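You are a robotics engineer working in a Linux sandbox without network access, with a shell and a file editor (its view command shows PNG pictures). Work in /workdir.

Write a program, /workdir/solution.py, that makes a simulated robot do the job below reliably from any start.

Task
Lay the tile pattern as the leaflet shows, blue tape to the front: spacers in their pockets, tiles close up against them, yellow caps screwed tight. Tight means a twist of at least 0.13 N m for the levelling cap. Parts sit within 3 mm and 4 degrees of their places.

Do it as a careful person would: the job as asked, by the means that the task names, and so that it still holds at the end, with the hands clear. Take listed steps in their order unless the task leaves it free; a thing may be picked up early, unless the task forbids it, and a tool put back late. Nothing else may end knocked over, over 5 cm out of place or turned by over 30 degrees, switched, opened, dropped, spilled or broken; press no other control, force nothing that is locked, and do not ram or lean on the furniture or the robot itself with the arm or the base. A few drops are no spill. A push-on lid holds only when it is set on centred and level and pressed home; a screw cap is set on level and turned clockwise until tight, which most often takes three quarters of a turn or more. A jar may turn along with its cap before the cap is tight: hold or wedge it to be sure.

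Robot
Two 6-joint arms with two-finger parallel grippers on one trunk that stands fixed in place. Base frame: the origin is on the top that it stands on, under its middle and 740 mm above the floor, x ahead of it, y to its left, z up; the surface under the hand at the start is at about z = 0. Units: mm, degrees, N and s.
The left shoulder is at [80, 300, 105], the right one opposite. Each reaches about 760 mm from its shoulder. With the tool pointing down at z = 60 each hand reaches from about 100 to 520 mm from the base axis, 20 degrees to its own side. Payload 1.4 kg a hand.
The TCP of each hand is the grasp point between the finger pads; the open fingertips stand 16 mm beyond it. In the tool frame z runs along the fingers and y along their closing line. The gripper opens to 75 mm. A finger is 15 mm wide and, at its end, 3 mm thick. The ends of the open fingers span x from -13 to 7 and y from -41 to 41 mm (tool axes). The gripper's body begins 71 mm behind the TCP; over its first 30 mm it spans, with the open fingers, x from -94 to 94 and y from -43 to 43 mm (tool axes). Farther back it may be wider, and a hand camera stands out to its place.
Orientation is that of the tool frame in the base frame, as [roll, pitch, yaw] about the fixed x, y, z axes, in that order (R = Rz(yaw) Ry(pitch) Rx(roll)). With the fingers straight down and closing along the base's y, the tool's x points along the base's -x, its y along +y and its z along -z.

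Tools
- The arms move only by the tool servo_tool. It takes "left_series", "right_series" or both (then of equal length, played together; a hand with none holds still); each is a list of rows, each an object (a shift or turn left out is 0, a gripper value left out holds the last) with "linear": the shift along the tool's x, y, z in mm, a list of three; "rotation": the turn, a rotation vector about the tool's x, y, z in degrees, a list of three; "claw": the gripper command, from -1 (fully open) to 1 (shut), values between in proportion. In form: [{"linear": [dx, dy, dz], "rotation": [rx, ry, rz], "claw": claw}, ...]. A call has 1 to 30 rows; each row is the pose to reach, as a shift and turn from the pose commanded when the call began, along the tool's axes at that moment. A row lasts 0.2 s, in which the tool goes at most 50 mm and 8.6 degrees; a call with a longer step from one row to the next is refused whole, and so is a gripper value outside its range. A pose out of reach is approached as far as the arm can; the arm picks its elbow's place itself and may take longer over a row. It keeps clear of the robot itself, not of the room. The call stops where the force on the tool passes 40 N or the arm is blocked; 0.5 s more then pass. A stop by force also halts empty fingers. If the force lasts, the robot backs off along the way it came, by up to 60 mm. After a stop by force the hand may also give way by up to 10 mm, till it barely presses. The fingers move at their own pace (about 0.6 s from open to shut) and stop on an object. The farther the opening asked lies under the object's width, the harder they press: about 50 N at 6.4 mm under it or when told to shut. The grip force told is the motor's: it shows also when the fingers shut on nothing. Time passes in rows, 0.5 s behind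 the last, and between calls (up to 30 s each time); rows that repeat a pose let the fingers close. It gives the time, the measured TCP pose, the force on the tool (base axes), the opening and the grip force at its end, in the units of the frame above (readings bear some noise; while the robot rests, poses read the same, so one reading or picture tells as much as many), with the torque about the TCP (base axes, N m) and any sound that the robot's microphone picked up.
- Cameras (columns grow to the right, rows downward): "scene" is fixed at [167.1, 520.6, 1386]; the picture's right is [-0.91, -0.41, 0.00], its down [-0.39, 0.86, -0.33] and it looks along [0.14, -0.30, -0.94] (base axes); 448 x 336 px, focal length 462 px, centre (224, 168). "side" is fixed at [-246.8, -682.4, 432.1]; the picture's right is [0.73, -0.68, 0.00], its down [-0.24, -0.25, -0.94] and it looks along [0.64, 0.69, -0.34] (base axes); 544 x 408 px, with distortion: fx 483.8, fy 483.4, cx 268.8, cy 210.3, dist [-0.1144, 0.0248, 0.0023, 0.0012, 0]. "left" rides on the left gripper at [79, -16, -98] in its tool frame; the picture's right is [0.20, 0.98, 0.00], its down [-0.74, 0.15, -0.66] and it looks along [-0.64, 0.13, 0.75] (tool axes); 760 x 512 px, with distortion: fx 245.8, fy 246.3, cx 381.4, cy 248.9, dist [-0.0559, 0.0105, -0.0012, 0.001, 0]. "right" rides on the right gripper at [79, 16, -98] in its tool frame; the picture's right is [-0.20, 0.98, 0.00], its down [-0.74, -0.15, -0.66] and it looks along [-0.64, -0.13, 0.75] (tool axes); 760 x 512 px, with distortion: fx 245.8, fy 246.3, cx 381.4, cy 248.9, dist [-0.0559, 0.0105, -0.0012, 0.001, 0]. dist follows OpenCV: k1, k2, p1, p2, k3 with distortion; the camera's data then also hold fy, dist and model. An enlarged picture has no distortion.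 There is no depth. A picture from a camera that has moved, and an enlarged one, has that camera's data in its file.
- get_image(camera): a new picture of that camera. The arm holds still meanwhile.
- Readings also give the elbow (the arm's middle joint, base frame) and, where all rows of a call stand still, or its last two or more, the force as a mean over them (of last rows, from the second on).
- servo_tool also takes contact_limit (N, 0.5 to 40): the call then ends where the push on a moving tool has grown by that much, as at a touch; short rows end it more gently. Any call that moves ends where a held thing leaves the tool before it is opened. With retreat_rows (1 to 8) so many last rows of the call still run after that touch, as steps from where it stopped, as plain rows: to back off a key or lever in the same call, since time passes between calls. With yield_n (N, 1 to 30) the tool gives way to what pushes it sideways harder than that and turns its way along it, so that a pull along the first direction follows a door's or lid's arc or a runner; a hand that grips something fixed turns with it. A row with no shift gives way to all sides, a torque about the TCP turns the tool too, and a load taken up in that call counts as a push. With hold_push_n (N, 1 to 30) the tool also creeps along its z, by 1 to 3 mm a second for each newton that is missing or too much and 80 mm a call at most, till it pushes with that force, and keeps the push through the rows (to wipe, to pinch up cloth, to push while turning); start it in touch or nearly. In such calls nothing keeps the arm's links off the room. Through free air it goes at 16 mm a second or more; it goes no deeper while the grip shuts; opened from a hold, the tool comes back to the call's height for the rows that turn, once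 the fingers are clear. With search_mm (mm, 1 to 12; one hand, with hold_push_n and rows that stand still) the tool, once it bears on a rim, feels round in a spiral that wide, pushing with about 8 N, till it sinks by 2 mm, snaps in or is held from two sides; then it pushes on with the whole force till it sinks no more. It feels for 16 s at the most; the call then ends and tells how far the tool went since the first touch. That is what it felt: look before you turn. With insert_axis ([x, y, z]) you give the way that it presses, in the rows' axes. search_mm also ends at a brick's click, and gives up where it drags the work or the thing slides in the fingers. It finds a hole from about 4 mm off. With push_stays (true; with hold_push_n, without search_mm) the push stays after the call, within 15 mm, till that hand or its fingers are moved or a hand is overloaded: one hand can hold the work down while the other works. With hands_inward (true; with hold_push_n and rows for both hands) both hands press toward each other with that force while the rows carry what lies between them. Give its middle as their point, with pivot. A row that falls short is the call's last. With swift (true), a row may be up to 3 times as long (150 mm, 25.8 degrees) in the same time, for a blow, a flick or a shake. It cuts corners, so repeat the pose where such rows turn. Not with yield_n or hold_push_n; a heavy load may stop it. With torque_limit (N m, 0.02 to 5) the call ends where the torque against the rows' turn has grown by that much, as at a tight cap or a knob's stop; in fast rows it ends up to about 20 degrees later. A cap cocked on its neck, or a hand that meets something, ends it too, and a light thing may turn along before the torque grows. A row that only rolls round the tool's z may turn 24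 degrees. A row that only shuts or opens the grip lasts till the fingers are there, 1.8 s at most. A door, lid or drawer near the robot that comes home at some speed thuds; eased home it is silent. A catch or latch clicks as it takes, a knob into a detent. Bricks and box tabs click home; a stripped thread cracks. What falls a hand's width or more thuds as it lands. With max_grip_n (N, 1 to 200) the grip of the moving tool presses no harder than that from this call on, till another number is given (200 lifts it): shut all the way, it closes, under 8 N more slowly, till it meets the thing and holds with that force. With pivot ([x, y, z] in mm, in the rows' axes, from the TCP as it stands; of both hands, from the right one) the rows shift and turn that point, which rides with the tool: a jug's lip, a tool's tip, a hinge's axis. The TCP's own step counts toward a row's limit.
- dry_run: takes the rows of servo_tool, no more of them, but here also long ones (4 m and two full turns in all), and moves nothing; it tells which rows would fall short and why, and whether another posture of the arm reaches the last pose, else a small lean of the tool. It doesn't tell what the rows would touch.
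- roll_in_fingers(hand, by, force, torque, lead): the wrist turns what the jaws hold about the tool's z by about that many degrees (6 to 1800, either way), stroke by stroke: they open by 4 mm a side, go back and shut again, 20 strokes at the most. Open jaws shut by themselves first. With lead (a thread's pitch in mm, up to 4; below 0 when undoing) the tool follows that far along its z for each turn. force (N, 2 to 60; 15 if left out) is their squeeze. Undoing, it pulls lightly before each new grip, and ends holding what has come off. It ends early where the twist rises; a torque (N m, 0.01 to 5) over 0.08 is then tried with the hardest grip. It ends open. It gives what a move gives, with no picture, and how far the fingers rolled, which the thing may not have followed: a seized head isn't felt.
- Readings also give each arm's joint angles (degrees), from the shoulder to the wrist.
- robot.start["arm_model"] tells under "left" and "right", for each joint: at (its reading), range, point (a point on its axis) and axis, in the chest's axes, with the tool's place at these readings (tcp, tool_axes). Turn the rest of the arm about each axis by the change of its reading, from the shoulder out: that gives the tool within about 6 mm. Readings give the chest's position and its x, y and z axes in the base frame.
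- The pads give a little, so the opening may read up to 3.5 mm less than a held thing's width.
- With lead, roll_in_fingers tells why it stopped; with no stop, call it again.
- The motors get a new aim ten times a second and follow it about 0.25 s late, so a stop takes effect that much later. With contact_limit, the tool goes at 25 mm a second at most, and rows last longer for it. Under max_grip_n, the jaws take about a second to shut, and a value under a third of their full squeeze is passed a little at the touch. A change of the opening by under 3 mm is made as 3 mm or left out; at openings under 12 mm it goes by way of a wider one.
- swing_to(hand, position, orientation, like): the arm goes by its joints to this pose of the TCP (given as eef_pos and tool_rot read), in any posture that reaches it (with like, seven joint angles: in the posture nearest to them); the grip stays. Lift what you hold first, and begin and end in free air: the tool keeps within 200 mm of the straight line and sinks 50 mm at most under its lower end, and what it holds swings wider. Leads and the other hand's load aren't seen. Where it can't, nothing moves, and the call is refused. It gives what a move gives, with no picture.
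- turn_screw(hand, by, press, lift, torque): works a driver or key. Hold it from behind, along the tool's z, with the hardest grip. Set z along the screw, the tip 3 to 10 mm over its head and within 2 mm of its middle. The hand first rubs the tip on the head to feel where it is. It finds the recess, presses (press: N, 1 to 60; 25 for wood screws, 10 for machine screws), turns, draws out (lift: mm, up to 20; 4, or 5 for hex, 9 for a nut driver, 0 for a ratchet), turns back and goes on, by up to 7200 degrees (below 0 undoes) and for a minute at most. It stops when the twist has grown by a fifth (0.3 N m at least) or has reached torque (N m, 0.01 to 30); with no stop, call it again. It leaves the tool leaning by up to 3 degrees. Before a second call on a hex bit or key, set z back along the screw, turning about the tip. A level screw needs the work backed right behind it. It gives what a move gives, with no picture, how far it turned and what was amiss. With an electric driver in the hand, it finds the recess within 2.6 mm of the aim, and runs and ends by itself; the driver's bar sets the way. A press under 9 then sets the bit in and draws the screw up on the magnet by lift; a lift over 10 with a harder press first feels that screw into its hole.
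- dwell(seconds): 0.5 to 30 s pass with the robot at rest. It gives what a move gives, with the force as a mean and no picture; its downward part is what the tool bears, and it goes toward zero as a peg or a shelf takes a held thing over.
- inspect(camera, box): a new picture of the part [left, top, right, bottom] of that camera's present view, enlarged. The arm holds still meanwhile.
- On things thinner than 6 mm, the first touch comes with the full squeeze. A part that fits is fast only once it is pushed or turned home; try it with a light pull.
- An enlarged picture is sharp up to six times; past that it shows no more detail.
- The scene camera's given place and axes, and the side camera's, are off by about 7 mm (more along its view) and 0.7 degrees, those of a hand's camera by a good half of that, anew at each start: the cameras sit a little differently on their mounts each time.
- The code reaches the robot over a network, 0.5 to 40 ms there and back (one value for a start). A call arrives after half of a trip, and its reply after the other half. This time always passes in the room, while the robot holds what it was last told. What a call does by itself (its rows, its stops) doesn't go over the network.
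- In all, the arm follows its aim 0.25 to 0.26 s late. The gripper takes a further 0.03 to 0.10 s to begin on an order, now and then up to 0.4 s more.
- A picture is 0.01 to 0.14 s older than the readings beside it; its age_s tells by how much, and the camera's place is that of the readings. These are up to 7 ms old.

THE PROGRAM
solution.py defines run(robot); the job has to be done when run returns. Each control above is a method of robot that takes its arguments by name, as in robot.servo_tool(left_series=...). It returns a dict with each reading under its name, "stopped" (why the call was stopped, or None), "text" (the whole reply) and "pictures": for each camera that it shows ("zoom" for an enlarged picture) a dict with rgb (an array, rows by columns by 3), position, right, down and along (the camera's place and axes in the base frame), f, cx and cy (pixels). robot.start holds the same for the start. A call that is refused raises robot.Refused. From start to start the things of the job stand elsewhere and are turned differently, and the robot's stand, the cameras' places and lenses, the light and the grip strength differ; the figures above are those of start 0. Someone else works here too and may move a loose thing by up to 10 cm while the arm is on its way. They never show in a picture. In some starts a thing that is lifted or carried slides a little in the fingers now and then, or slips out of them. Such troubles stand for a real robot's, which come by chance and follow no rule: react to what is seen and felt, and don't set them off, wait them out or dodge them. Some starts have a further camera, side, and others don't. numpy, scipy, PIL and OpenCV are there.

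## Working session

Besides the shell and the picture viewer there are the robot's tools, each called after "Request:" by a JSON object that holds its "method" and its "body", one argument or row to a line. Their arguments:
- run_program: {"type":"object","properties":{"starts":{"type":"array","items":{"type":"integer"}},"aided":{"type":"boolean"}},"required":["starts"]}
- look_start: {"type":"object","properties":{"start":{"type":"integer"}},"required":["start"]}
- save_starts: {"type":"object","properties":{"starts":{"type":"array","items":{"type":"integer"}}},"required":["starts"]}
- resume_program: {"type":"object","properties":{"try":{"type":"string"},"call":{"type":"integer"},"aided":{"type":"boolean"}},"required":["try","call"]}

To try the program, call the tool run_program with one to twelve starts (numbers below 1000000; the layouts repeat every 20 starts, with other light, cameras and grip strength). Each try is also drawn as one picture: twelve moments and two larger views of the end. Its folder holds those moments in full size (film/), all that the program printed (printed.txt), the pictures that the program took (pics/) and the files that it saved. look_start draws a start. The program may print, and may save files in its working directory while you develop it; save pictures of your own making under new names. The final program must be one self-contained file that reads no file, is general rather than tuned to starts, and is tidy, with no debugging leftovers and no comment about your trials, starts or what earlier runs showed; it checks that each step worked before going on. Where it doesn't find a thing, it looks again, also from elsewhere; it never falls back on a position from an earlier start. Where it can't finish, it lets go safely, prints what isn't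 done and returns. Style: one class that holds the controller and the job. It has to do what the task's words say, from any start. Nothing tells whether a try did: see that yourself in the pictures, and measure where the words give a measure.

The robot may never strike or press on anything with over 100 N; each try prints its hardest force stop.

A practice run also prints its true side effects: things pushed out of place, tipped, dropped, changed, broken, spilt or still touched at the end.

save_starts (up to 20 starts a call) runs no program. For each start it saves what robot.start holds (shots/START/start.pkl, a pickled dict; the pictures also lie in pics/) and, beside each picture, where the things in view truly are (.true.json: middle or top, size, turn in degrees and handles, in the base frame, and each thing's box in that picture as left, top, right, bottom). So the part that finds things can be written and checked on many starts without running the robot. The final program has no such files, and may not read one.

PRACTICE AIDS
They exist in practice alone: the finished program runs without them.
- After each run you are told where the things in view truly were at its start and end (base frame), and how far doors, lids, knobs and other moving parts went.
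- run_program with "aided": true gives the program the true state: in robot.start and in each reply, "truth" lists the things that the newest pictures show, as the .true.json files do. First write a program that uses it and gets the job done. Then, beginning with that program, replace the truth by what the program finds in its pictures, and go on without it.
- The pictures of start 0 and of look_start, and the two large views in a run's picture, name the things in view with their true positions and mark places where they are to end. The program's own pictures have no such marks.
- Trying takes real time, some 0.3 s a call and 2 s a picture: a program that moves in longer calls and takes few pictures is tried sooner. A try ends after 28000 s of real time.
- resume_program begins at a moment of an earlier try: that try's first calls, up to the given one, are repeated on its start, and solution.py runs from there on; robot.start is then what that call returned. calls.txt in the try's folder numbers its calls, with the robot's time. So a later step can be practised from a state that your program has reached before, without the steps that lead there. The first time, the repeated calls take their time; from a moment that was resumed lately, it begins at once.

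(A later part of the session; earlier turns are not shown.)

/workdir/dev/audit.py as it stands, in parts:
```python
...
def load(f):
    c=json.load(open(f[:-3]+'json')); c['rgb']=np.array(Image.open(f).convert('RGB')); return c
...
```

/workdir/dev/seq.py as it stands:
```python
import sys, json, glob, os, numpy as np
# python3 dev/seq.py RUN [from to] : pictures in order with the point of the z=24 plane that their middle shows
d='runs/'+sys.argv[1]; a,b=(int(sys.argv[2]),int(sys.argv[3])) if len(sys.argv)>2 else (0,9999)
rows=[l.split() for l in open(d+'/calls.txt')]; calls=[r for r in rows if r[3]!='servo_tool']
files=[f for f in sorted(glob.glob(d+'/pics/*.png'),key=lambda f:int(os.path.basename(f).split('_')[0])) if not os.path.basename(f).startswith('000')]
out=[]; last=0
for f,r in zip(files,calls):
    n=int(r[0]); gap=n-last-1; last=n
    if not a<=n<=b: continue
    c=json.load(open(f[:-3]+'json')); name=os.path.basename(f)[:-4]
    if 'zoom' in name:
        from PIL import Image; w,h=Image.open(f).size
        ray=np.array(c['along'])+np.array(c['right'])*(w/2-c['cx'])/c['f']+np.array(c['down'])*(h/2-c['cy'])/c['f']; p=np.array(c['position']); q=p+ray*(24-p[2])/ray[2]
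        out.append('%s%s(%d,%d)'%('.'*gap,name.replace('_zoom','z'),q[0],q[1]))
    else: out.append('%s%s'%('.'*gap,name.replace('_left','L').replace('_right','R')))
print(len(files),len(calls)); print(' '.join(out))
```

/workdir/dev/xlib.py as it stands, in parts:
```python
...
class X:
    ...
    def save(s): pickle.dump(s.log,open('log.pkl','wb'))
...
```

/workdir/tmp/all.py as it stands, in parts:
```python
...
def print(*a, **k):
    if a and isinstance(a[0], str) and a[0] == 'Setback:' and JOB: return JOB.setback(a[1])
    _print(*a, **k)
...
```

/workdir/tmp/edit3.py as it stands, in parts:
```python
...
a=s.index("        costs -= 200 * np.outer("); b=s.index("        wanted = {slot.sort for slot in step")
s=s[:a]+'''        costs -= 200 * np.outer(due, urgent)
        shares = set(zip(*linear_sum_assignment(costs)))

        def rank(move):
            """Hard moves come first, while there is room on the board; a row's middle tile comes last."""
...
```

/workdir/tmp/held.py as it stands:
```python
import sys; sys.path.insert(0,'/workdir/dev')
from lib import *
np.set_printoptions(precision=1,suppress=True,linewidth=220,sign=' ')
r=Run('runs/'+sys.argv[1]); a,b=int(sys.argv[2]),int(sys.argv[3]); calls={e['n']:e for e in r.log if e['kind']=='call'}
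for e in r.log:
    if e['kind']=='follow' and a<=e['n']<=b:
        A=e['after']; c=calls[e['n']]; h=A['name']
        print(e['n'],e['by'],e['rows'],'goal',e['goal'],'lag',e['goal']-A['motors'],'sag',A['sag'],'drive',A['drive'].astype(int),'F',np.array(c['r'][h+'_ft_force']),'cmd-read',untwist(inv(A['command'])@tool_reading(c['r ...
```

```bash
cd /workdir && export OMP_NUM_THREADS=1 OPENBLAS_NUM_THREADS=1; cat src/a_head.py | sed -n 1,120p; head -5 runs/042_start802/calls.txt; wc -l runs/042_start802/calls.txt; python3 dev/seq.py 042_start802; cat dev/harness.py
```

```text
"""Lays the tile pattern of the leaflet: spacers, three rows of tiles, levelling caps.

Each part is found by fitting its edges to the hand cameras' pictures. The arms are first calibrated
on the backer board; every grip and every placement is then steered by pictures taken close by.
Units are mm and degrees. Poses are 4 x 4 matrices; a part's origin is the middle of its underside,
the board's is the middle of its face, with x along the tape and the tape on the side of -y.
"""
import itertools
from types import SimpleNamespace as Record

import cv2
import numpy as np
from numpy.linalg import inv, norm
from scipy.linalg import eigh
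from scipy.ndimage import gaussian_filter1d
from scipy.optimize import least_squares, linear_sum_assignment
from scipy.spatial import ConvexHull
from scipy.spatial.transform import Rotation

HANDS = ("left", "right")
SIDE = {"left": 1, "right": -1}
DOWN = np.diag([-1.0, 1.0, -1.0, 1.0])

# The kit.
PATTERN = {"middle": ("green", "cream", "red"), "back": ("green", "red", "cream"), "front": ("red", "green", "cream")}
ROW_AT = {"middle": 0, "back": 54, "front": -54}
COLUMN_AT = (-104, 0, 104)
POCKETS = [(u, v) for u in (-52, 52) for v in (-27, 27)]
POCKET_DEPTH = 4
BOARD_THICKNESS = 12
RACK_HEIGHT = 6
HEIGHT = {"spacer": 40, "tile": 9, "cap": 24}
OVER_STEMS = 39
CAP_SEAT = 10.1
CAP_PITCH = 2.5
CAP_TWIST = 0.165
STOCK = {"spacer": 4, "cap": 4, "green": 3, "red": 3, "cream": 3}

# Grips: the width between the fingers, the tips' height over the part's underside, the openings before and after,
# the headings that the hand may have, and how many turns of the part look alike.
GRIP = {"spacer": Record(width=8, tips=22, wide=34, loose=24, headings=np.arange(0, 360, 15), alike=4),
        "tile": Record(width=50, tips=1.5, wide=75, loose=56, headings=np.array([0, 180]), alike=2),
        "cap": Record(width=25.5, tips=10.5, wide=52, loose=38, headings=np.arange(0, 360, 15), alike=24)}
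LEANS = np.array([0, 4, 8, 12, 16, 20])
# How far from its middle a tile may be gripped, and pushed.
TILE_SHIFTS = np.arange(-32, 33, 8)
PUSH_SPAN = 34
# A fallen part is gripped across its waist: how far up its axis that is, and how far the tips reach past the axis.
WAIST = {"spacer": Record(height=26, depth=4), "cap": Record(height=20, depth=8)}

# The arms.
JOINTS = [0, 1, 3, 4, 5, 6]
FRICTION = np.array([0.15, 0.43, 0.25, 0.28, 0.28, 0.25])
BACKLASH = np.array([0.13, 0.05, 0.02, 0.02, 0.05, 0.04])
SWERVE = np.array([0.3, 0, 0, 0, 0.5, 0.5])
MID_POSTURE = np.array([0, 25, 80, 75, 90, 0])
MODEL_SPREAD = np.r_[[3] * 6, [1] * 6, [1.5] * 3, 3, 3, 3, 0.5, 0.5, 0.1, 1, 1, 1, 0.4, 0.4, 0.4]
# A way that costs the arm more than this is so near its limits that the part had better go by a resting place.
AWKWARD = 40
FULL_OPENING = 75
FINGERTIP = 16
# A finger's cross-sections in the tool's frame: z, the x of its far edge, its thickness.
FINGER = np.array([(-75, -70, 29), (-52, -62, 29), (-10, -28, 7.2), (16, -5, 2.7)])
# The postures from which an arm looks at the board: turn, lean, roll, height, distance before the middle.
POSTURES = [(0, 8, 0, 125, 0), (50, 5, 8, 125, 0), (20, 3, 0, 70, 50), (100, 15, -6, 90, 30), (55, 22, -8, 70, 20),
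            (5, 25, 8, 110, 0), (-45, 5, -8, 80, 30), (-95, 10, 5, 100, 20)]


# Poses

def twist(vectors):
    """Poses from rows of a shift and a rotation vector."""
    vectors = np.asarray(vectors, float)
    flat = vectors.reshape(-1, 6)
    poses = np.tile(np.eye(4), (len(flat), 1, 1))
    poses[:, :3, :3] = Rotation.from_rotvec(flat[:, 3:], degrees=True).as_matrix()
    poses[:, :3, 3] = flat[:, :3]
    return poses.reshape(vectors.shape[:-1] + (4, 4))


def untwist(poses):
    return np.concatenate([poses[..., :3, 3], Rotation.from_matrix(poses[..., :3, :3]).as_rotvec(degrees=True)], -1)


def frame(x=0.0, y=0.0, z=0.0, yaw=0.0):
    return twist([x, y, z, 0, 0, yaw])


def pitched(angles):
    return twist(np.multiply.outer(angles, np.eye(6)[4]))


def yawed(angles):
    return twist(np.multiply.outer(angles, np.eye(6)[5]))


def apply(pose, points):
    return np.asarray(points, float) @ pose[:3, :3].T + pose[:3, 3]


def bearing(vector):
    return np.degrees(np.arctan2(vector[..., 1], vector[..., 0]))


def yaw_of(pose):
    return bearing(pose[..., :3, 0])


def tilt_of(pose):
    return np.degrees(np.arccos(np.clip(pose[..., 2, 2], -1, 1)))


def wrap(angle, period=360):
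    return (angle + period / 2) % period - period / 2


def levelled(pose, z=None, yaw=None):
    return frame(*pose[:2, 3], pose[2, 3] if z is None else z, yaw_of(pose) if yaw is None else yaw)


1 2.2 s servo_tool
2 4.3 s servo_tool
3 4.4 s get_image
4 8.2 s servo_tool
5 8.2 s get_image
1029 runs/042_start802/calls.txt
299 299
..003_scene .005L .008L .010z(374,58) 011L .014L .016L .019L .021L ..025R .028R .030z(362,2) 031R .034R .036R .039R .041R .044R .046R .049R .051R .054R .056R .059R ..063L .065L .068L .070L .073L .075L ..079z(323,-314) ...084R 085z(300,-42) .......095R 096z(292,-39) ..100z(301,5) ...104L 105z(415,114) .....112L 113z(408,108) ..117z(385,-297) ...122R 123z(350,-34) ......130R 131z(351,-37) ...136R 137z(342,-31) .139z(248,-315) ......148R 149z(398,-40) .........160R 161z(394,-30) .163z(478,-309) ....169R 170z(366,78) .........181z(475,-313) ......189R 190z(378,82) .......199R 200z(358,74) ..203z(466,273) .....210L 211z(380,146) ......219L 220z(376,160) ..223z(358,389) ....229L 230z(383,-53) .......238L 239z(381,-35) ..243z(463,398) ....248L 249z(384,45) .....256L 257z(379,61) ..260z(254,272) ....266L 267z(439,144) .269L 270z(439,156) .....276L 277z(435,158) ..281L 282z(418,137) ....287L 288z(415,135) ....293L 294z(414,139) ....299L 300z(414,141) ..304z(487,-248) .......312R 313z(403,-62) .316R 317z(409,-55) .......325R 326z(417,-48) .......334R 335z(405,-54) ..............351R 352z(405,-53) .....................375R 376z(404,-54) .......385R 386z(404,-53) .......394R 395z(404,-53) .......403R 404z(403,-54) .......413R 414z(403,-51) .......422R 423z(405,-55) ..426z(357,270) ....432L 433z(442,45) .435L 436z(442,59) .......444L 445z(440,61) .......454L 455z(418,55) .......463L 464z(419,57) .....470L 471z(419,60) ..474z(261,393) ....480L 481z(324,148) .483L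 484z(320,157) .....490L 491z(316,161) ....496L 497z(321,165) ....502L 503z(322,165) ..507z(347,-182) ......514R 515z(336,-86) .517R 518z(333,-92) .....524R 525z(330,-98) .....532R 533z(339,-97) ....538R 539z(341,-98) ....544R 545z(342,-99) ..548z(241,-184) .....554R 555z(340,17) .557R 558z(339,6) ......566R 567z(335,1) ......574R 575z(342,5) .......583R 584z(369,26) .....590R 591z(373,30) ..595L 596z(374,161) .598L 599z(429,160) .601L 602z(320,163) .604L 605z(377,60) .607L 608z(433,62) .610L 611z(324,61) .613L 614z(382,-35) ..617R 618z(406,-47) ..622R 623z(335,-101) .625z(490,-382) .....631R 632z(323,-87) .....638R 639z(318,-86) ..642z(329,-43) ...647L 648z(403,134) ......655L 656z(401,118) .658L 659z(400,120) .....665z(404,123) ....670z(404,121) ....675z(404,120) ......683z(403,120) .....689z(403,118) ....694z(403,117) ..697L 698z(401,115) ..701L 702z(372,161) .704L 705z(429,161) .707L 708z(378,62) .711L 712z(432,63) ..715L 716z(400,115) .....722z(404,117) ....727z(403,116) ............740L 741z(403,114) ..744z(322,-343) ....750R 751z(338,-46) ........760R 761z(336,-33) ..764R 765z(350,-13) ........774z(349,-5) ........784z(350,-7) ........793z(350,-6) ....798z(350,-7) ......805z(351,-10) ....810z(351,-9) ..813R 814z(352,-18) .816R 817z(337,0) .....824R 825z(340,14) .827R 828z(386,-96) .830R 831z(333,-97) .833R 834z(337,3) .836R 837z(387,-97) .839R 840z(333,-97) .842R 843z(352,-17) .....849z(351,-10) ....854z(353,-11) .........................881R 882z(353,-23) ..885z(239,-349) .....891R 892z(426,-8) ......899R 900z(412,-21) .902R 903z(404,-6) .....909z(403,3) ....914z(403,1) ....920z(403,1) ....925z(404,1) ....930z(404,-2) ....935z(404,0) ....940z(404,-4) ....945z(406,-4) ....950z(405,-4) ..953R 954z(407,-15) ..958R 959z(406,-47) ..962R 963z(404,-13) ......970z(407,-5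) .....976z(407,-7) .............990R 991z(408,-14) ..994z(398,-349) ....999R 1000z(391,82) .....1006R 1007z(368,76) ..1011L 1012z(354,120) ......1019z(358,123) .....1025z(356,120) .....1031z(357,120) ....1036z(356,118) ....1041z(357,118) ..1044L 1045z(352,114) ..1048L 1049z(320,163) ..1053L 1054z(353,116) .....1060z(356,116) ......1067z(356,115) ....1072z(355,115) ..............1087L 1088z(352,111)


# ---- development harness (not part of the final program)
import pickle, time, traceback
np.set_printoptions(precision=2, suppress=True, linewidth=200)
LOG = []; PICS = []; TRUTH = []
class Spy:
    def __init__(s, robot): s._r = robot; s.start = robot.start; s.Refused = robot.Refused; s.n = 0; s.last = None; s.drop = None; s.limit = 1e9
    def __getattr__(s, name):
        f = getattr(s._r, name)
        def call(**k):
            if name == 'servo_tool' and s.drop:
                rows = k.get('left_series') or k['right_series']; rows[-3]['claw'] = s.drop; rows[-1]['claw'] = 1; s.drop = None
            if s.n > getattr(s, 'limit', 1e9): raise SystemError('enough calls')
            r = f(**k); s.n += 1; s.last = r
            if r.get('truth'): TRUTH.append((s.n, [f.name for f in traceback.extract_stack()[-9:-1]], r['truth']))
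            if name in ('get_image', 'inspect'): s.pic = (s.n, 'zoom' if name == 'inspect' else k['camera']); PICS.append(s.pic)
            else:
                LOG.append(dict(kind='call', n=s.n, name=name, k=k, r={a: b for a, b in r.items() if a not in ('pictures', 'truth')}))
                if r['stopped'] and 'torque' not in r['stopped']: print('   STOP', s.n, r['stopped'])
            return r
        return call
JOB = None
_print = print
def print(*a, **k):
    if a and isinstance(a[0], str) and a[0] == 'Setback:' and JOB: return JOB.setback(a[1])
    _print(*a, **k)
_make_view, _locate, _refine = make_view, locate, refine
def make_view(picture, pose, solids=()):
    v = _make_view(picture, pose, solids); v.tag = getattr(JOB.robot, 'pic', None) if JOB else None; return v
def locate(views, pieces, guess, offsets, grain, spread, blockers=(), **k):
    t = time.process_time(); f = _locate(views, pieces, guess, offsets, grain, spread, blockers, **k)
    names = [next((n for n, s in [*SHAPES.items(), *CLOSE_UP.items()] if s is p[0]), 'other') for p in pieces]
    LOG.append(dict(kind='fit', tags=[v.tag for v in views], pieces=list(zip(names, [p[1] for p in pieces])), guess=guess, fit=f and dict(vars(f)), grain=grain, spread=spread,
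                    cpu=time.process_time() - t, by=traceback.extract_stack(limit=3)[-2].name, blockers=[b.astype(np.float32) for b in blockers]))
    return f
_fallen = locate_fallen
def locate_fallen(view, kind, guess):
    t = time.process_time(); p = _fallen(view, kind, guess); LOG.append(dict(kind='cand', tag=view.tag, what=kind, pose=guess, got=p, cpu=time.process_time() - t)); return p
def armstate(a): return {k: (v.copy() if isinstance(v, np.ndarray) else v) for k, v in vars(a).items() if k in ('name', 'model', 'sag', 'drive', 'play', 'command', 'motors', 'camera')}
import copy, base64
def f1(v): return ' '.join('%.1f' % x for x in np.ravel(v))
def snapshot(j):
    d = {k: v for k, v in vars(j).items() if k not in ('robot', 'reply')}
    for a in j.arms.values(): a.lens.image = None; a.lens.maps = {}
    return pickle.dumps(d)
SNAPS = {}
class Dev(TileSetter):
    def snap(s): SNAPS[s.robot.n] = snapshot(s)
    def look(s, arm, *a, **k):
        v = super().look(arm, *a, **k)
        LOG.append(dict(kind='view', tag=v.tag, pose=v.pose, arm=armstate(arm), opening=s.opening(arm), board=s.board, note=getattr(s, 'note', ''), held=arm.held and dict(kind=arm.held.kind, in_hand=arm.held.in_hand)))
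        return v
    def follow(s, arm, path, **k):
        before = armstate(arm); drop = getattr(s, 'drop', None)
        if drop and arm.held and len(path) > 8:
            s.drop = None; n = min(drop if drop >= 1 else max(int(drop * len(path)), 4), 26); s.robot.drop = 1 - 2 * min(s.opening(arm) + 16, 75) / 75
            d, s.robot.drop = s.robot.drop, None
            if n > 11: super().follow(arm, path[:n - 8], **k)
            s.robot.drop = d; super().follow(arm, path[n - 8 if n > 11 else 0:n + 2], **k); s.set_fingers(arm, 0); s.note_('DROP', arm.held.kind, 'row', n, 'of', len(path), f1(s.hand(arm)[:3, 3]))
            raise RuntimeError('the held thing left the tool (test)')
        try: super().follow(arm, path, **k)
        finally: LOG.append(dict(kind='follow', n=s.robot.n, before=before, after=armstate(arm), goal=np.array(path[-1]), k=k, rows=len(path), by=traceback.extract_stack(limit=3)[-3].name))
    def say(s, *a): print('[%d %.0fs]' % (s.robot.n, s.reply['t']), *a)
    def note_(s, *a): LOG.append(dict(kind='note', n=s.robot.n, t=s.reply['t'], text=' '.join(str(x) for x in a)))
    def aim(s, arm, target, within, **k):
        n = s.robot.n; super().aim(arm, target, within, **k); s.note_('  aim x%d' % (s.robot.n - n), f1(s.miss(arm, target)))
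    def lower(s, arm, place, *a):
        n = s.robot.n
        try: super().lower(arm, place, *a)
        finally: s.note_('  lower', a, 'calls', s.robot.n - n, f1(untwist(inv(s.board @ place) @ s.hand(arm) @ arm.held.in_hand)), 'F', f1(s.reply[arm.name + '_ft_force']))
    def take(s, part, route):
        arm = route.arm; before = part.pose; super().take(part, route); s.note_('  took; seen off', f1(untwist(inv(before) @ part.pose)), 'width %.1f' % s.opening(arm))
    def sight_both(s, arm, place):
        p = arm.held; a, b = p.in_hand, s.board; r = super().sight_both(arm, place); q = [e['fit']['quality'] for e in LOG if e['kind'] == 'fit' and e['fit']][-2:]
        s.note_('  sight q %.2f %.2f' % tuple(q), 'inhand', f1(untwist(inv(a) @ p.in_hand)), '| board', f1(untwist(inv(b) @ s.board)), '| off', f1(untwist(inv(s.board @ place) @ p.pose)), '| F', f1(s.reply[arm.name + '_ft_force'])); return r
    def check(s, arm, part, level):
        super().check(arm, part, level); q = [e['fit']['quality'] for e in LOG if e['kind'] == 'fit' and e['fit']][-2:]
        s.note_('  check q %.2f %.2f' % tuple(q), f1(untwist(inv(s.board) @ part.pose)))
    def bring(s, part, slot, route):
        s.note_('bring', sort_of(part), f1(part.pose[:2, 3]), route.arm.name, 'cost %.0f' % route.cost, 'lean %.0f' % tilt_of(route.grip @ DOWN), 'to', f1(route.place[:3, 3]), '' if slot else 'RELAY')
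        super().bring(part, slot, route)
    def finish(s, slot):
        if slot.kind == 'cap' or slot.kind == 'tile' and slot.home[1, 3]: s.snap()
        super().finish(slot); s.note_('  done', *[f1(x) for x in s.offset(slot.part, slot.home)])
    def stroke_for(s, slot):
        r = super().stroke_for(slot); s.note_('  stroke', r.arm.name, 'sweep', r.sweep, 'lean %.0f cost %.0f' % (tilt_of(r.grip @ DOWN), r.cost)); return r
    def spin(s, stroke, axis):
        a = stroke.arm; m = s.miss(a, axis @ stroke.grip); r = super().spin(stroke, axis)
        s.note_('  spin at', f1((inv(s.board) @ axis)[:3, 3] - [0, 0, 9]), 'miss', f1(m[:3]), '-> %.0f' % r[0], r[1], 'T %.2f w %.1f' % (s.reply[a.name + '_ft_torque'][2], s.opening(a))); return r
    def tighten(s, stroke, axis, drag):
        n = len(LOG); r = super().tighten(stroke, axis, drag)
        s.note_('  tighten at', f1((inv(s.board) @ axis)[:3, 3] - [0, 0, 9]), 'drag %.2f turned %.0f' % (drag, r), ' '.join('%.2f' % e['r'][stroke.arm.name + '_ft_torque'][2] for e in LOG[n:] if e['kind'] == 'call')); return r
    def next_move(s, step): s.snap(); return super().next_move(step)
    def survey(s, spot, turn=0):
        super().survey(spot, turn); s.note_('survey', f1(spot), turn, len(s.parts), 'missing', s.missing())
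    def stand_up(s, part, route):
        s.snap(); s.say('stand up', part.kind, f1(part.pose[:3, 3]), 'tilt %.0f dir %.0f' % (tilt_of(part.pose), bearing(part.pose[:3, 2])), route.arm.name, 'h', route.heading, 'cost %.0f lean %.0f, %.0f left %.0f' % (route.cost, tilt_of(part.pose @ route.grip @ DOWN), tilt_of(route.release @ DOWN), tilt_of(route.release @ inv(route.grip))), 'at', f1(route.release[:3, 3]))
        super().stand_up(part, route)
    def note_strays(s, arm, view, spot):
        n, c = len(s.parts), s.robot.n; super().note_strays(arm, view, spot); LOG.append(dict(kind='truth', tag=view.tag, truth=s.robot.last.get('truth')))
        if len(s.parts) > n: s.say('strays after %d zooms' % (s.robot.n - c), *['| %s %s yaw %.0f tilt %.0f' % (sort_of(p), f1(p.pose[:3, 3]), yaw_of(p.pose), tilt_of(p.pose)) for p in s.parts[n:]])
    def setback(s, e): s.say('SETBACK', str(e)[:90]); s.note_('SETBACK', e)
def start_dev(robot, cls, snap=None, n=0):
    global JOB
    if snap:
        JOB = cls.__new__(cls); vars(JOB).update(pickle.loads(base64.b64decode(snap))); JOB.robot = Spy(robot); JOB.robot.n = n; JOB.reply = robot.start
    else: JOB = cls(Spy(robot))
    for p in JOB.parts + JOB.hints: p.stray = getattr(p, 'stray', False); p.sides = getattr(p, 'sides', [])
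    JOB.letdowns = getattr(JOB, 'letdowns', [])
    JOB.robot.pic = (0, 'scene'); return JOB
def save_log():
    if TRUTH: pickle.dump(TRUTH, open('truth.pkl', 'wb'))
    pickle.dump(dict(log=LOG, pics=PICS, start={k: v for k, v in JOB.robot.start.items() if k != 'pictures'}, board=JOB.board, snaps=SNAPS,
                     arms={h: {k: v for k, v in vars(a).items() if k != 'lens'} for h, a in JOB.arms.items()}, parts=JOB.parts), open('log.pkl', 'wb'))
    open('notes.txt', 'w').write(''.join('[%d %.0fs] %s\n' % (e['n'], e['t'], e['text']) for e in LOG if e['kind'] == 'note'))
```

```bash
cd /workdir && export OMP_NUM_THREADS=1 OPENBLAS_NUM_THREADS=1; python3 - <<'P'
import sys,pickle
for r in ('035_start602','035_start402'):
    D=pickle.load(open(f'runs/{r}/log.pkl','rb')); print(r,sorted(D['snaps']))
P
cat runs/035_start602/printed.txt | tail -30; python3 tmp/held.py 035_start602 258 330
```

```text
035_start602 [61, 76, 92, 116, 135, 152, 170, 186, 207, 236, 258, 283, 301, 316, 337, 357, 375, 387]
035_start402 [61, 68, 85, 99, 115, 127, 140, 153, 167, 182, 198, 214, 233, 251, 271, 299, 319, 336, 356, 375, 396]
Gave up: enough calls

                                       ^^^^^^^^^^^^^^^^^^^^^^^^^^^^^^^^^
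SystemError: enough calls

259 push_home 4 goal [  25.4   47.8   49.7   86.6   90.3  110. ] lag [ 0.2 -0.2  1.6 -0.9  0.3 -0.4] sag [ 0.  -0.1 -0.9  0.4 -0.1  0.2] drive [-1  1 -1  1 -1 -1] F [-2.  -0.1 -1.6] cmd-read [ 0.4  0.8 -3.4] 
260 aim 8 goal [  25.5   47.3   56.6   80.3   90.3  110.1] lag [ 0.2  0.5  0.9 -0.3  0.2  0.3] sag [ 0.  -0.1 -0.9  0.4 -0.1  0.2] drive [-1 -1  1 -1 -1 -1] F [ 4.8  3.4  0.7] cmd-read [ 0.3  0.6 -1.4] 
261 aim 5 goal [  25.5   47.3   56.6   80.3   90.3  110.1] lag [ 0.2  0.4  0.8 -0.6  0.2  0.1] sag [ 0.   0.2 -0.4  0.3 -0.1  0.3] drive [-1 -1  1 -1 -1 -1] F [-0.9  0.4  0.8] cmd-read [-0.  -0.1 -3.5] 
262 aim 5 goal [  25.5   47.3   56.6   80.3   90.3  110.1] lag [ 0.1  0.4 -0.4  0.4 -0.1 -0.2] sag [ 0.1  0.4  0.  -0.   0.   0.3] drive [-1 -1  1 -1 -1 -1] F [ 0.9 -0.4  0.6] cmd-read [ 0.2 -0.  -1.7] 
263 aim 5 goal [  25.5   47.3   56.6   80.3   90.3  110.1] lag [ 0.3  0.2  0.  -0.1  0.1  0. ] sag [ 0.   0.6 -0.2  0.2 -0.   0.2] drive [-1 -1  1 -1 -1 -1] F [ 3.6  2.1  0.7] cmd-read [-0.8 -0.2 -2.8] 
264 push_home 7 goal [  26.2   43.7   62.8   77.6   90.3  110.8] lag [ 0.3 -0.4  0.1  1.2  0.1 -0.5] sag [ 0.1  0.6 -0.1  0.1  0.   0.2] drive [ 1 -1  1 -1 -1  1] F [ 3.3 -0.4  0. ] cmd-read [-3.4  7.1  0.7] 
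265 push_home 4 goal [  25.4   47.8   49.7   86.6   90.3  110. ] lag [ 0.  -0.4 -0.7  0.4 -0.1 -0.3] sag [ 0.1  0.6 -0.1  0.1  0.   0.2] drive [-1  1 -1  1 -1 -1] F [-3.7 -1.2 -1.2] cmd-read [ 0.  -0.5  0.1] 
268 push_home 1 goal [  26.2   47.8   49.6   86.    90.3  110.8] lag [-0.2 -1.2  0.6  0.2  0.2 -0.4] sag [ 0.1  0.6 -0.1  0.1  0.   0.2] drive [ 1  1 -1 -1 -1  1] F [ 4.8  2.   1.1] cmd-read [-1.6  1.2  0.4] 
269 aim 7 goal [  26.2   48.4   54.5   81.4   90.3  110.8] lag [ 0.1 -0.1 -0.2  0.1  0.1 -0.2] sag [ 0.1  0.6 -0.1  0.1  0.   0.2] drive [-1 -1  1 -1 -1 -1] F [ 0.9  1.2  0.9] cmd-read [ 0.2 -0.4 -0.2] 
270 aim 5 goal [  26.2   48.4   54.5   81.4   90.3  110.8] lag [ 0.1 -0.3  0.   0.1  0.1  0.3] sag [ 0.   0.6 -0.2  0.2  0.   0. ] drive [-1 -1  1 -1 -1 -1] F [ 1.1  1.7  0.9] cmd-read [ 0.8 -0.3  0.7] 
271 aim 5 goal [  26.2   48.4   54.5   81.4   90.3  110.8] lag [ 0.1 -0.6  0.9 -0.8 -0.   0.1] sag [ 0.   0.4 -0.2  0.2  0.1  0.1] drive [-1 -1  1 -1 -1 -1] F [ 1.2  0.5  1.1] cmd-read [ 0.1 -0.4  0.8] 
272 push_home 7 goal [  26.9   44.8   60.9   78.6   90.3  111.5] lag [ 0.2 -0.5  0.6  0.6 -0.1 -0.4] sag [ 0.   0.4 -0.2  0.2  0.1  0.1] drive [ 1 -1  1 -1 -1  1] F [-0.1 -0.1 -0.1] cmd-read [-2.8  6.2  1.4] 
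273 push_home 4 goal [  26.2   47.8   49.6   86.    90.3  110.8] lag [ 0.1 -0.8  0.3 -0.5 -0.  -0.1] sag [ 0.   0.4 -0.2  0.2  0.1  0.1] drive [-1  1 -1  1 -1 -1] F [ 3.3  1.8  1.1] cmd-read [ 0.2 -0.7  0.9] 
276 push_home 1 goal [  26.5   47.8   49.5   86.    90.3  111.1] lag [ 0.  -0.8  0.2 -0.6 -0.  -0.1] sag [ 0.   0.4 -0.2  0.2  0.1  0.1] drive [ 1  1 -1  1 -1  1] F [ 1.7  1.3  0.6] cmd-read [-3.2  0.5  0.5] 
277 aim 7 goal [  26.5   48.4   54.3   81.4   90.3  111.2] lag [ 0.2  0.1  0.6 -0.5 -0.  -0. ] sag [ 0.   0.4 -0.2  0.2  0.1  0.1] drive [-1 -1  1 -1 -1 -1] F [-0.9 -0.9 -0.2] cmd-read [-0.3  0.1 -3. ] 
278 aim 5 goal [  26.5   48.4   54.3   81.4   90.3  111.2] lag [ 0.1 -0.1 -0.6  0.5  0.1  0.1] sag [ 0.   0.5  0.1 -0.   0.   0.1] drive [-1 -1  1 -1 -1 -1] F [ 5.6  3.   0.3] cmd-read [ 0.5 -0.5  1.7] 
279 aim 5 goal [  26.5   48.4   54.3   81.4   90.3  111.2] lag [ 0.3 -0.1  0.2 -0.2  0.2  0.2] sag [ 0.   0.4 -0.2  0.2  0.1  0.1] drive [-1 -1  1 -1 -1 -1] F [ 3.6  2.2  0.7] cmd-read [-0.4 -0.4  0.2] 
280 push_home 7 goal [  27.2   44.8   60.8   78.6   90.3  111.9] lag [-0.  -0.3  0.3  0.4  0.1 -0.1] sag [ 0.   0.4 -0.2  0.2  0.1  0.1] drive [ 1 -1  1 -1 -1  1] F [ 1.6  0.8  0. ] cmd-read [-1.3  3.1  1.2] 
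281 push_home 4 goal [  26.5   47.8   49.5   86.    90.3  111.1] lag [ 0.2 -1.1  0.5 -0.5  0.2 -0.1] sag [ 0.   0.4 -0.2  0.2  0.1  0.1] drive [-1  1 -1  1 -1 -1] F [-0.9  0.7 -1.4] cmd-read [ 0.1  0.   1.5] 
284 park 22 goal [-24.7   6.1  94.   85.6  90.4  -4.9] lag [-0.  -0.2 -0.  -0.1 -0.6 -0.2] sag [ 0.   0.4 -0.2  0.2  0.1  0.1] drive [-1 -1  1  1  1 -1] F [ 1.7  0.   0.4] cmd-read [-2.2  0.8  1. ] 
285 take 17 goal [ -2.6  11.6 104.4  66.3  97.2  87.5] lag [-0.1 -0.1 -0.1  0.3 -0.2 -0.1] sag [-0.1 -0.1  0.1 -0.2  0.  -0.1] drive [ 1  1  1 -1  1  1] F [ 1.6  0.   1.3] cmd-read [-0.1 -0.2 -2.6] 
287 aim 7 goal [ -2.4  15.  107.5  61.4  97.5  88. ] lag [ 0.1 -0.2  0.1 -0.3  0.   0.1] sag [-0.1 -0.1  0.1 -0.1 -0.  -0.1] drive [-1  1  1 -1 -1 -1] F [ 0.5 -0.3 -0.1] cmd-read [-0.1  0.2 -2.5] 
290 set_down 29 goal [ 35.6  48.3  44.4  85.   82.8 -54.1] lag [-0.2 -0.  -0.7 -0.   0.2  0.3] sag [-0.1 -0.1  0.1 -0.1 -0.  -0.1] drive [ 1  1 -1  1 -1 -1] F [ 2.  -0.9  1.2] cmd-read [ 1.8 -1.3  1. ] 
293 set_down 4 goal [ 35.8  50.4  46.6  82.7  82.7 -53.8] lag [-0.2  0.4 -0.4  0.4  0.3 -0.4] sag [-0.1 -0.1 -0.2 -0.1  0.  -0. ] drive [ 1 -1  1 -1 -1  1] F [ 1.7 -0.5 -0.4] cmd-read [ 1.4 -1.5  3. ] 
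296 aim 5 goal [ 35.7  50.2  48.2  81.2  82.7 -53.9] lag [ 0.2  0.   0.1  0.2  0.3  0.2] sag [-0.1 -0.1 -0.2 -0.1  0.  -0. ] drive [-1 -1  1 -1 -1 -1] F [ 0.6 -0.3 -0.2] cmd-read [-0.4 -1.   3.6] 
297 lower 6 goal [ 35.7  49.7  52.9  77.   82.7 -53.9] lag [ 0.2  0.3  0.4 -0.3  0.3  0.2] sag [-0.1 -0.1 -0.2 -0.1  0.  -0. ] drive [-1 -1  1 -1 -1 -1] F [ 3.  -2.4  2.1] cmd-read [-0.4 -1.9 -0. ] 
299 lift 3 goal [ 35.7  50.8  44.1  84.7  82.7 -53.9] lag [ 0.3 -0.  -0.   0.1  0.2  0.3] sag [-0.1 -0.1 -0.2 -0.1  0.  -0. ] drive [-1  1 -1  1 -1 -1] F [ 3.9 -3.3  1.6] cmd-read [-0.3 -0.1 -0.9] 
302 push_home 4 goal [ 29.4  50.9  43.5  79.7  71.8 -58.9] lag [ 0.4 -0.7  1.5 -0.7  0.2  0.3] sag [-0.1 -0.1 -0.2 -0.1  0.  -0. ] drive [-1  1 -1 -1 -1 -1] F [-3.   0.6 -1.3] cmd-read [ 0.7 -1.1 -2.1] 
303 aim 7 goal [ 29.4  49.7  51.6  72.7  71.8 -59. ] lag [ 0.2  0.2  0.7 -0.2 -0.   0.2] sag [-0.1 -0.1 -0.2 -0.1  0.  -0. ] drive [-1 -1  1 -1 -1 -1] F [ 1.4 -0.4  0.5] cmd-read [-0.7 -0.7  0.2] 
304 aim 5 goal [ 29.4  49.7  51.6  72.7  71.8 -59. ] lag [ 0.   0.1  0.6 -0.2  0.2  0.2] sag [-0.1 -0.   0.1 -0.2 -0.   0.1] drive [-1 -1  1 -1 -1 -1] F [ 5.4 -2.1  1.6] cmd-read [-2.7 -1.  -0.4] 
305 aim 5 goal [ 29.4  49.7  51.6  72.7  71.8 -59. ] lag [ 0.1 -0.1 -0.1 -0.1  0.1 -0.1] sag [-0.1 -0.   0.5 -0.3  0.1  0.1] drive [-1 -1  1 -1 -1 -1] F [-3.9  2.9 -1.4] cmd-read [-0.8 -1.9  1.7] 
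306 aim 5 goal [ 29.4  49.7  51.6  72.7  71.8 -59. ] lag [ 0.2  0.2 -0.4  0.3  0.3  0.2] sag [-0.1 -0.1  0.4 -0.4  0.1  0.1] drive [-1 -1  1 -1 -1 -1] F [ 5.5 -2.1  0.7] cmd-read [-0.8 -1.3  1.3] 
307 push_home 8 goal [ 30.3  45.4  59.4  69.   71.9 -58. ] lag [ 0.1  0.4 -0.6  1.3 -0.1  0.1] sag [-0.1 -0.1  0.4 -0.4  0.1  0.1] drive [ 1 -1  1 -1  1  1] F [ 1.7  0.4  0.3] cmd-read [ 0.   3.3  0.5] 
308 push_home 4 goal [ 29.4  50.9  43.5  79.7  71.8 -58.9] lag [ 0.3 -0.7  0.9 -0.3 -0.1 -0.3] sag [-0.1 -0.1  0.4 -0.4  0.1  0.1] drive [-1  1 -1  1 -1 -1] F [-1.2  0.2  0.1] cmd-read [-1.8  0.8 -2.2] 
311 push_home 1 goal [ 30.4  51.   43.5  79.4  71.9 -57.9] lag [ 0.  -0.4  0.   0.4 -0.5 -0.3] sag [-0.1 -0.1  0.4 -0.4  0.1  0.1] drive [ 1  1 -1 -1  1  1] F [-1.7  1.  -0.9] cmd-read [ 1.3  0.2 -1.5] 
312 aim 7 goal [ 30.4  49.9  51.6  72.4  71.9 -58. ] lag [ 0.2  0.3 -0.6  0.6  0.1 -0.2] sag [-0.1 -0.1  0.4 -0.4  0.1  0.1] drive [-1 -1  1 -1 -1 -1] F [ 3.  -0.2  0.8] cmd-read [-0.  -1.2  2.1] 
313 push_home 6 goal [ 31.1  46.6  57.4  69.7  72.  -57.2] lag [ 0.2  0.4 -1.   1.4 -0.3 -0.1] sag [-0.1 -0.1  0.4 -0.4  0.1  0.1] drive [ 1 -1  1 -1  1  1] F [ 1.8 -0.9 -0.4] cmd-read [ 1.7  2.4  1.5] 
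314 push_home 4 goal [ 30.4  51.   43.5  79.4  71.9 -57.9] lag [ 0.2 -0.3 -0.3 -0.1  0.  -0.1] sag [-0.1 -0.1  0.4 -0.4  0.1  0.1] drive [-1  1 -1  1 -1 -1] F [-5.9  2.3 -1.4] cmd-read [-0.4 -1.3 -0.4] 
318 take 22 goal [-37.    3.3 115.1  66.   89.5  53.1] lag [ 0.2  0.1 -0.5  0.1 -0.2 -0.4] sag [-0.1 -0.1  0.4 -0.4  0.1  0.1] drive [-1  1  1 -1  1  1] F [ 1.1  1.3  1.8] cmd-read [ 2.   0.5 -3. ] 
320 aim 7 goal [-37.3   5.2 120.1  58.8  89.6  53.1] lag [ 0.2  0.1 -0.5  0.3  0.   0.3] sag [-0.1 -0.   0.3 -0.4  0.  -0.1] drive [-1  1  1 -1 -1 -1] F [-0.7 -1.5 -0.3] cmd-read [ 0.4  0.9 -2.4] 
321 aim 5 goal [-37.3   5.2 120.1  58.8  89.6  53.1] lag [ 0.2 -0.4  0.1 -0.2  0.1  0.2] sag [-0.1  0.1  0.  -0.3 -0.   0.1] drive [-1  1  1 -1 -1 -1] F [ 0.5 -0.7  0. ] cmd-read [ 0.6  0.8 -2.2] 
324 set_down 24 goal [ 36.8  15.   97.6  72.   89.5 -53.2] lag [-0.2 -0.  -0.7  0.6 -0.2 -0.1] sag [-0.1  0.1  0.  -0.3 -0.   0.1] drive [ 1  1  1 -1  1 -1] F [ 0.8 -0.6 -0.1] cmd-read [ 0.6 -1.6 -0.8] 
327 set_down 4 goal [ 36.5  16.1 102.2  66.3  89.2 -53.3] lag [-0.  -0.8  0.4 -0.3  0.2 -0. ] sag [-0.1  0.1 -0.2 -0.  -0.1  0. ] drive [-1  1  1 -1 -1 -1] F [ 0.  -0.4  1. ] cmd-read [-0.9 -1.1 -1.3] 
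330 aim 5 goal [ 36.7  16.3 103.1  65.1  89.2 -53.2] lag [ 0.1 -0.8  0.5 -0.1  0.3  0. ] sag [-0.1  0.1 -0.2 -0.  -0.1  0. ] drive [-1  1  1 -1 -1 -1] F [ 0.3 -1.3 -0.2] cmd-read [-1.3  0.1 -1.3] 
```

```bash
cd /workdir && export OMP_NUM_THREADS=1 OPENBLAS_NUM_THREADS=1; sed -n 296,402p runs/042_start802/calls.txt | awk '{printf "%s:%s:%s ",$1,$2,substr($4,1,3)}'; echo; python3 - <<'P'
from PIL import Image
import json,numpy as np
d='runs/042_start802/pics/'
names=['325_right','334_right','351_right','375_right','385_right','413_right']
im=Image.new('RGB',(760*2,512*3))
for i,n in enumerate(names):
    im.paste(Image.open(d+n+'.png'),(760*(i%2),512*(i//2)))
im.save('tmp/a.png')
for n in ['312_right','316_right']+names[:5]+['394_right','403_right','413_right','422_right']:
    c=json.load(open(d+n+'.json')); print(n,np.round(c['position'],1),np.round(c['along'],3),np.round(c['right'],3))
P
```

```text
296:556.1:ins 297:558.5:ser 298:560.5:ser 299:562.0:ser 300:563.5:ser 301:564.8:ser 302:566.7:ser 303:568.3:ser 304:569.6:ser 305:571.5:ser 306:573.1:ser 307:574.6:ser 308:576.2:ser 309:578.1:ser 310:579.5:ser 311:579.5:get 312:579.6:ins 313:581.8:ser 314:583.9:ser 315:585.5:ser 316:587.0:ser 317:588.2:ser 318:590.2:ser 319:591.8:ser 320:593.0:ser 321:595.1:ser 322:596.7:ser 323:597.9:ser 324:599.8:ser 325:601.0:ser 326:603.0:ser 327:604.2:ser 328:606.1:ser 329:607.7:ser 330:609.2:ser 331:610.8:ser 332:612.8:ser 333:614.1:ser 334:614.1:get 335:614.2:ins 336:616.6:ser 337:618.5:ser 338:620.1:ser 339:621.6:ser 340:623.2:ser 341:625.1:ser 342:626.5:ser 343:626.5:get 344:626.6:ins 345:629.0:ser 346:631.0:ser 347:632.5:ser 348:634.0:ser 349:635.6:ser 350:637.5:ser 351:638.9:ser 352:638.9:get 353:639.0:ins 354:641.4:ser 355:643.4:ser 356:644.9:ser 357:646.5:ser 358:648.0:ser 359:650.0:ser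 360:651.3:ser 361:651.4:get 362:651.4:ins 363:653.9:ser 364:656.0:ser 365:657.6:ser 366:659.2:ser 367:660.7:ser 368:662.7:ser 369:664.0:ser 370:664.0:get 371:664.1:ins 372:666.5:ser 373:668.5:ser 374:670.0:ser 375:671.6:ser 376:673.1:ser 377:674.9:ser 378:676.2:ser 379:676.2:get 380:676.3:ins 381:683.1:ser 382:687.3:ser 383:687.3:ins 384:689.8:ser 385:691.3:ser 386:698.0:ser 387:700.8:ser 388:700.8:get 389:700.9:ins 390:704.5:ser 391:704.5:get 392:704.6:ins 393:708.1:ser 394:709.7:ser 395:711.2:ser 396:712.8:ser 397:714.5:ser 398:715.8:ser 399:716.9:ser 400:717.0:get 401:717.0:ins 402:720.2:ser 
312_right [443.8  17.  190.2] [-0.116 -0.676 -0.728] [ 0.993 -0.1   -0.065]
316_right [444.5  15.3 163.8] [-0.122 -0.684 -0.72 ] [ 0.992 -0.114 -0.06 ]
325_right [446.5  14.  171.1] [-0.128 -0.675 -0.726] [ 0.991 -0.118 -0.064]
334_right [481.9  15.5 165.6] [-0.115 -0.668 -0.735] [ 0.992 -0.113 -0.053]
351_right [480.3  13.  168.8] [-0.113 -0.668 -0.736] [ 0.992 -0.111 -0.052]
375_right [481.4  14.1 165.6] [-0.115 -0.672 -0.731] [ 0.992 -0.108 -0.057]
385_right [480.2  12.3 168. ] [-0.11  -0.669 -0.735] [ 0.993 -0.108 -0.051]
394_right [480.2  11.4 166.1] [-0.118 -0.67  -0.732] [ 0.992 -0.112 -0.057]
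403_right [482.   12.9 167.1] [-0.114 -0.671 -0.732] [ 0.992 -0.11  -0.054]
413_right [478.1   9.6 156.2] [-0.133 -0.678 -0.722] [ 0.991 -0.114 -0.076]
422_right [473.7  24.6 157.9] [-0.133 -0.68  -0.721] [ 0.991 -0.116 -0.074]
```

View /workdir/tmp/a.png

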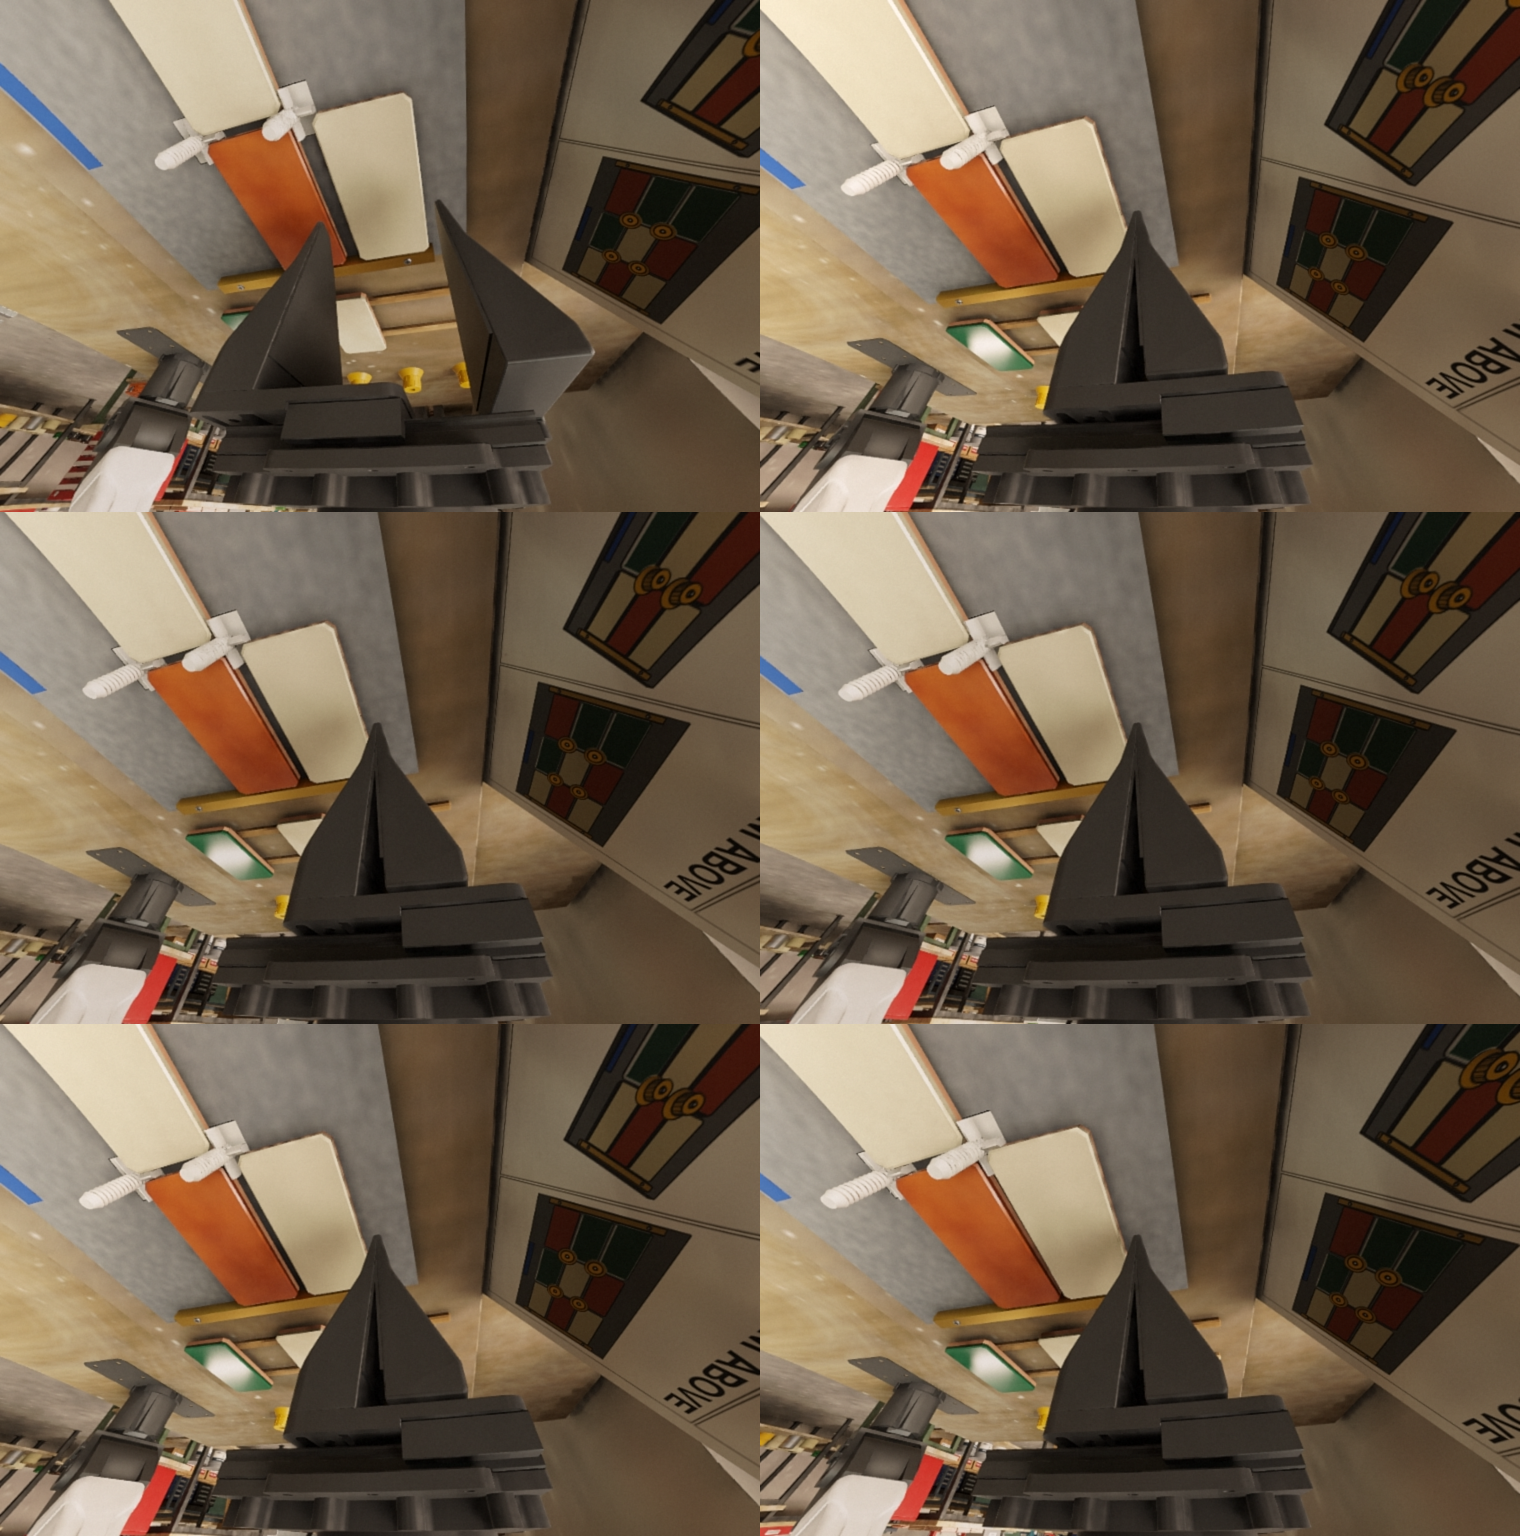

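```bash
cd /workdir && export OMP_NUM_THREADS=1 OPENBLAS_NUM_THREADS=1; grep -l "held up" runs/*/printed.txt | while read f; do echo $f $(grep -c "held up" $f); done; grep -H "held up" runs/*/notes.txt; cat dev/e16.py; cat dev/e7.py
```

```text
runs/015_start0/printed.txt 2
runs/015_start11/printed.txt 2
runs/015_start5/printed.txt 2
runs/028_start305/printed.txt 2
runs/029_start2/printed.txt 8
runs/030_start402/printed.txt 1
runs/032_start403/printed.txt 1
runs/034_start602/printed.txt 2
runs/034_start609/printed.txt 1
runs/035_start402/printed.txt 1
runs/035_start609/printed.txt 1
runs/035_start618/printed.txt 1
runs/042_start802/printed.txt 8
runs/028_start305/notes.txt:[178 360s] SETBACK the hand is held up
runs/028_start305/notes.txt:[181 367s] SETBACK the hand is held up
runs/029_start2/notes.txt:[374 724s] SETBACK the hand is held up
runs/029_start2/notes.txt:[391 762s] SETBACK the hand is held up
runs/029_start2/notes.txt:[408 801s] SETBACK the hand is held up
runs/029_start2/notes.txt:[434 868s] SETBACK the hand is held up
runs/029_start2/notes.txt:[449 904s] SETBACK the hand is held up
runs/029_start2/notes.txt:[465 942s] SETBACK the hand is held up
runs/029_start2/notes.txt:[480 978s] SETBACK the hand is held up
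runs/032_start403/notes.txt:[308 596s] SETBACK the hand is held up
runs/035_start402/notes.txt:[136 266s] SETBACK the hand is held up
runs/035_start609/notes.txt:[273 509s] SETBACK the hand is held up
runs/035_start618/notes.txt:[120 227s] SETBACK the hand is held up
def run(robot):
    j=start_dev(robot,Dev); j.robot.limit=400
    try: j.work(); j.say('end')
    except Exception: print(traceback.format_exc()[-100:])
    finally: save_log()
def run(robot):
    j=start_dev(robot,Dev)
    try: j.work(); j.say('end')
    except Exception: print(traceback.format_exc()[-900:])
    finally: save_log()
```

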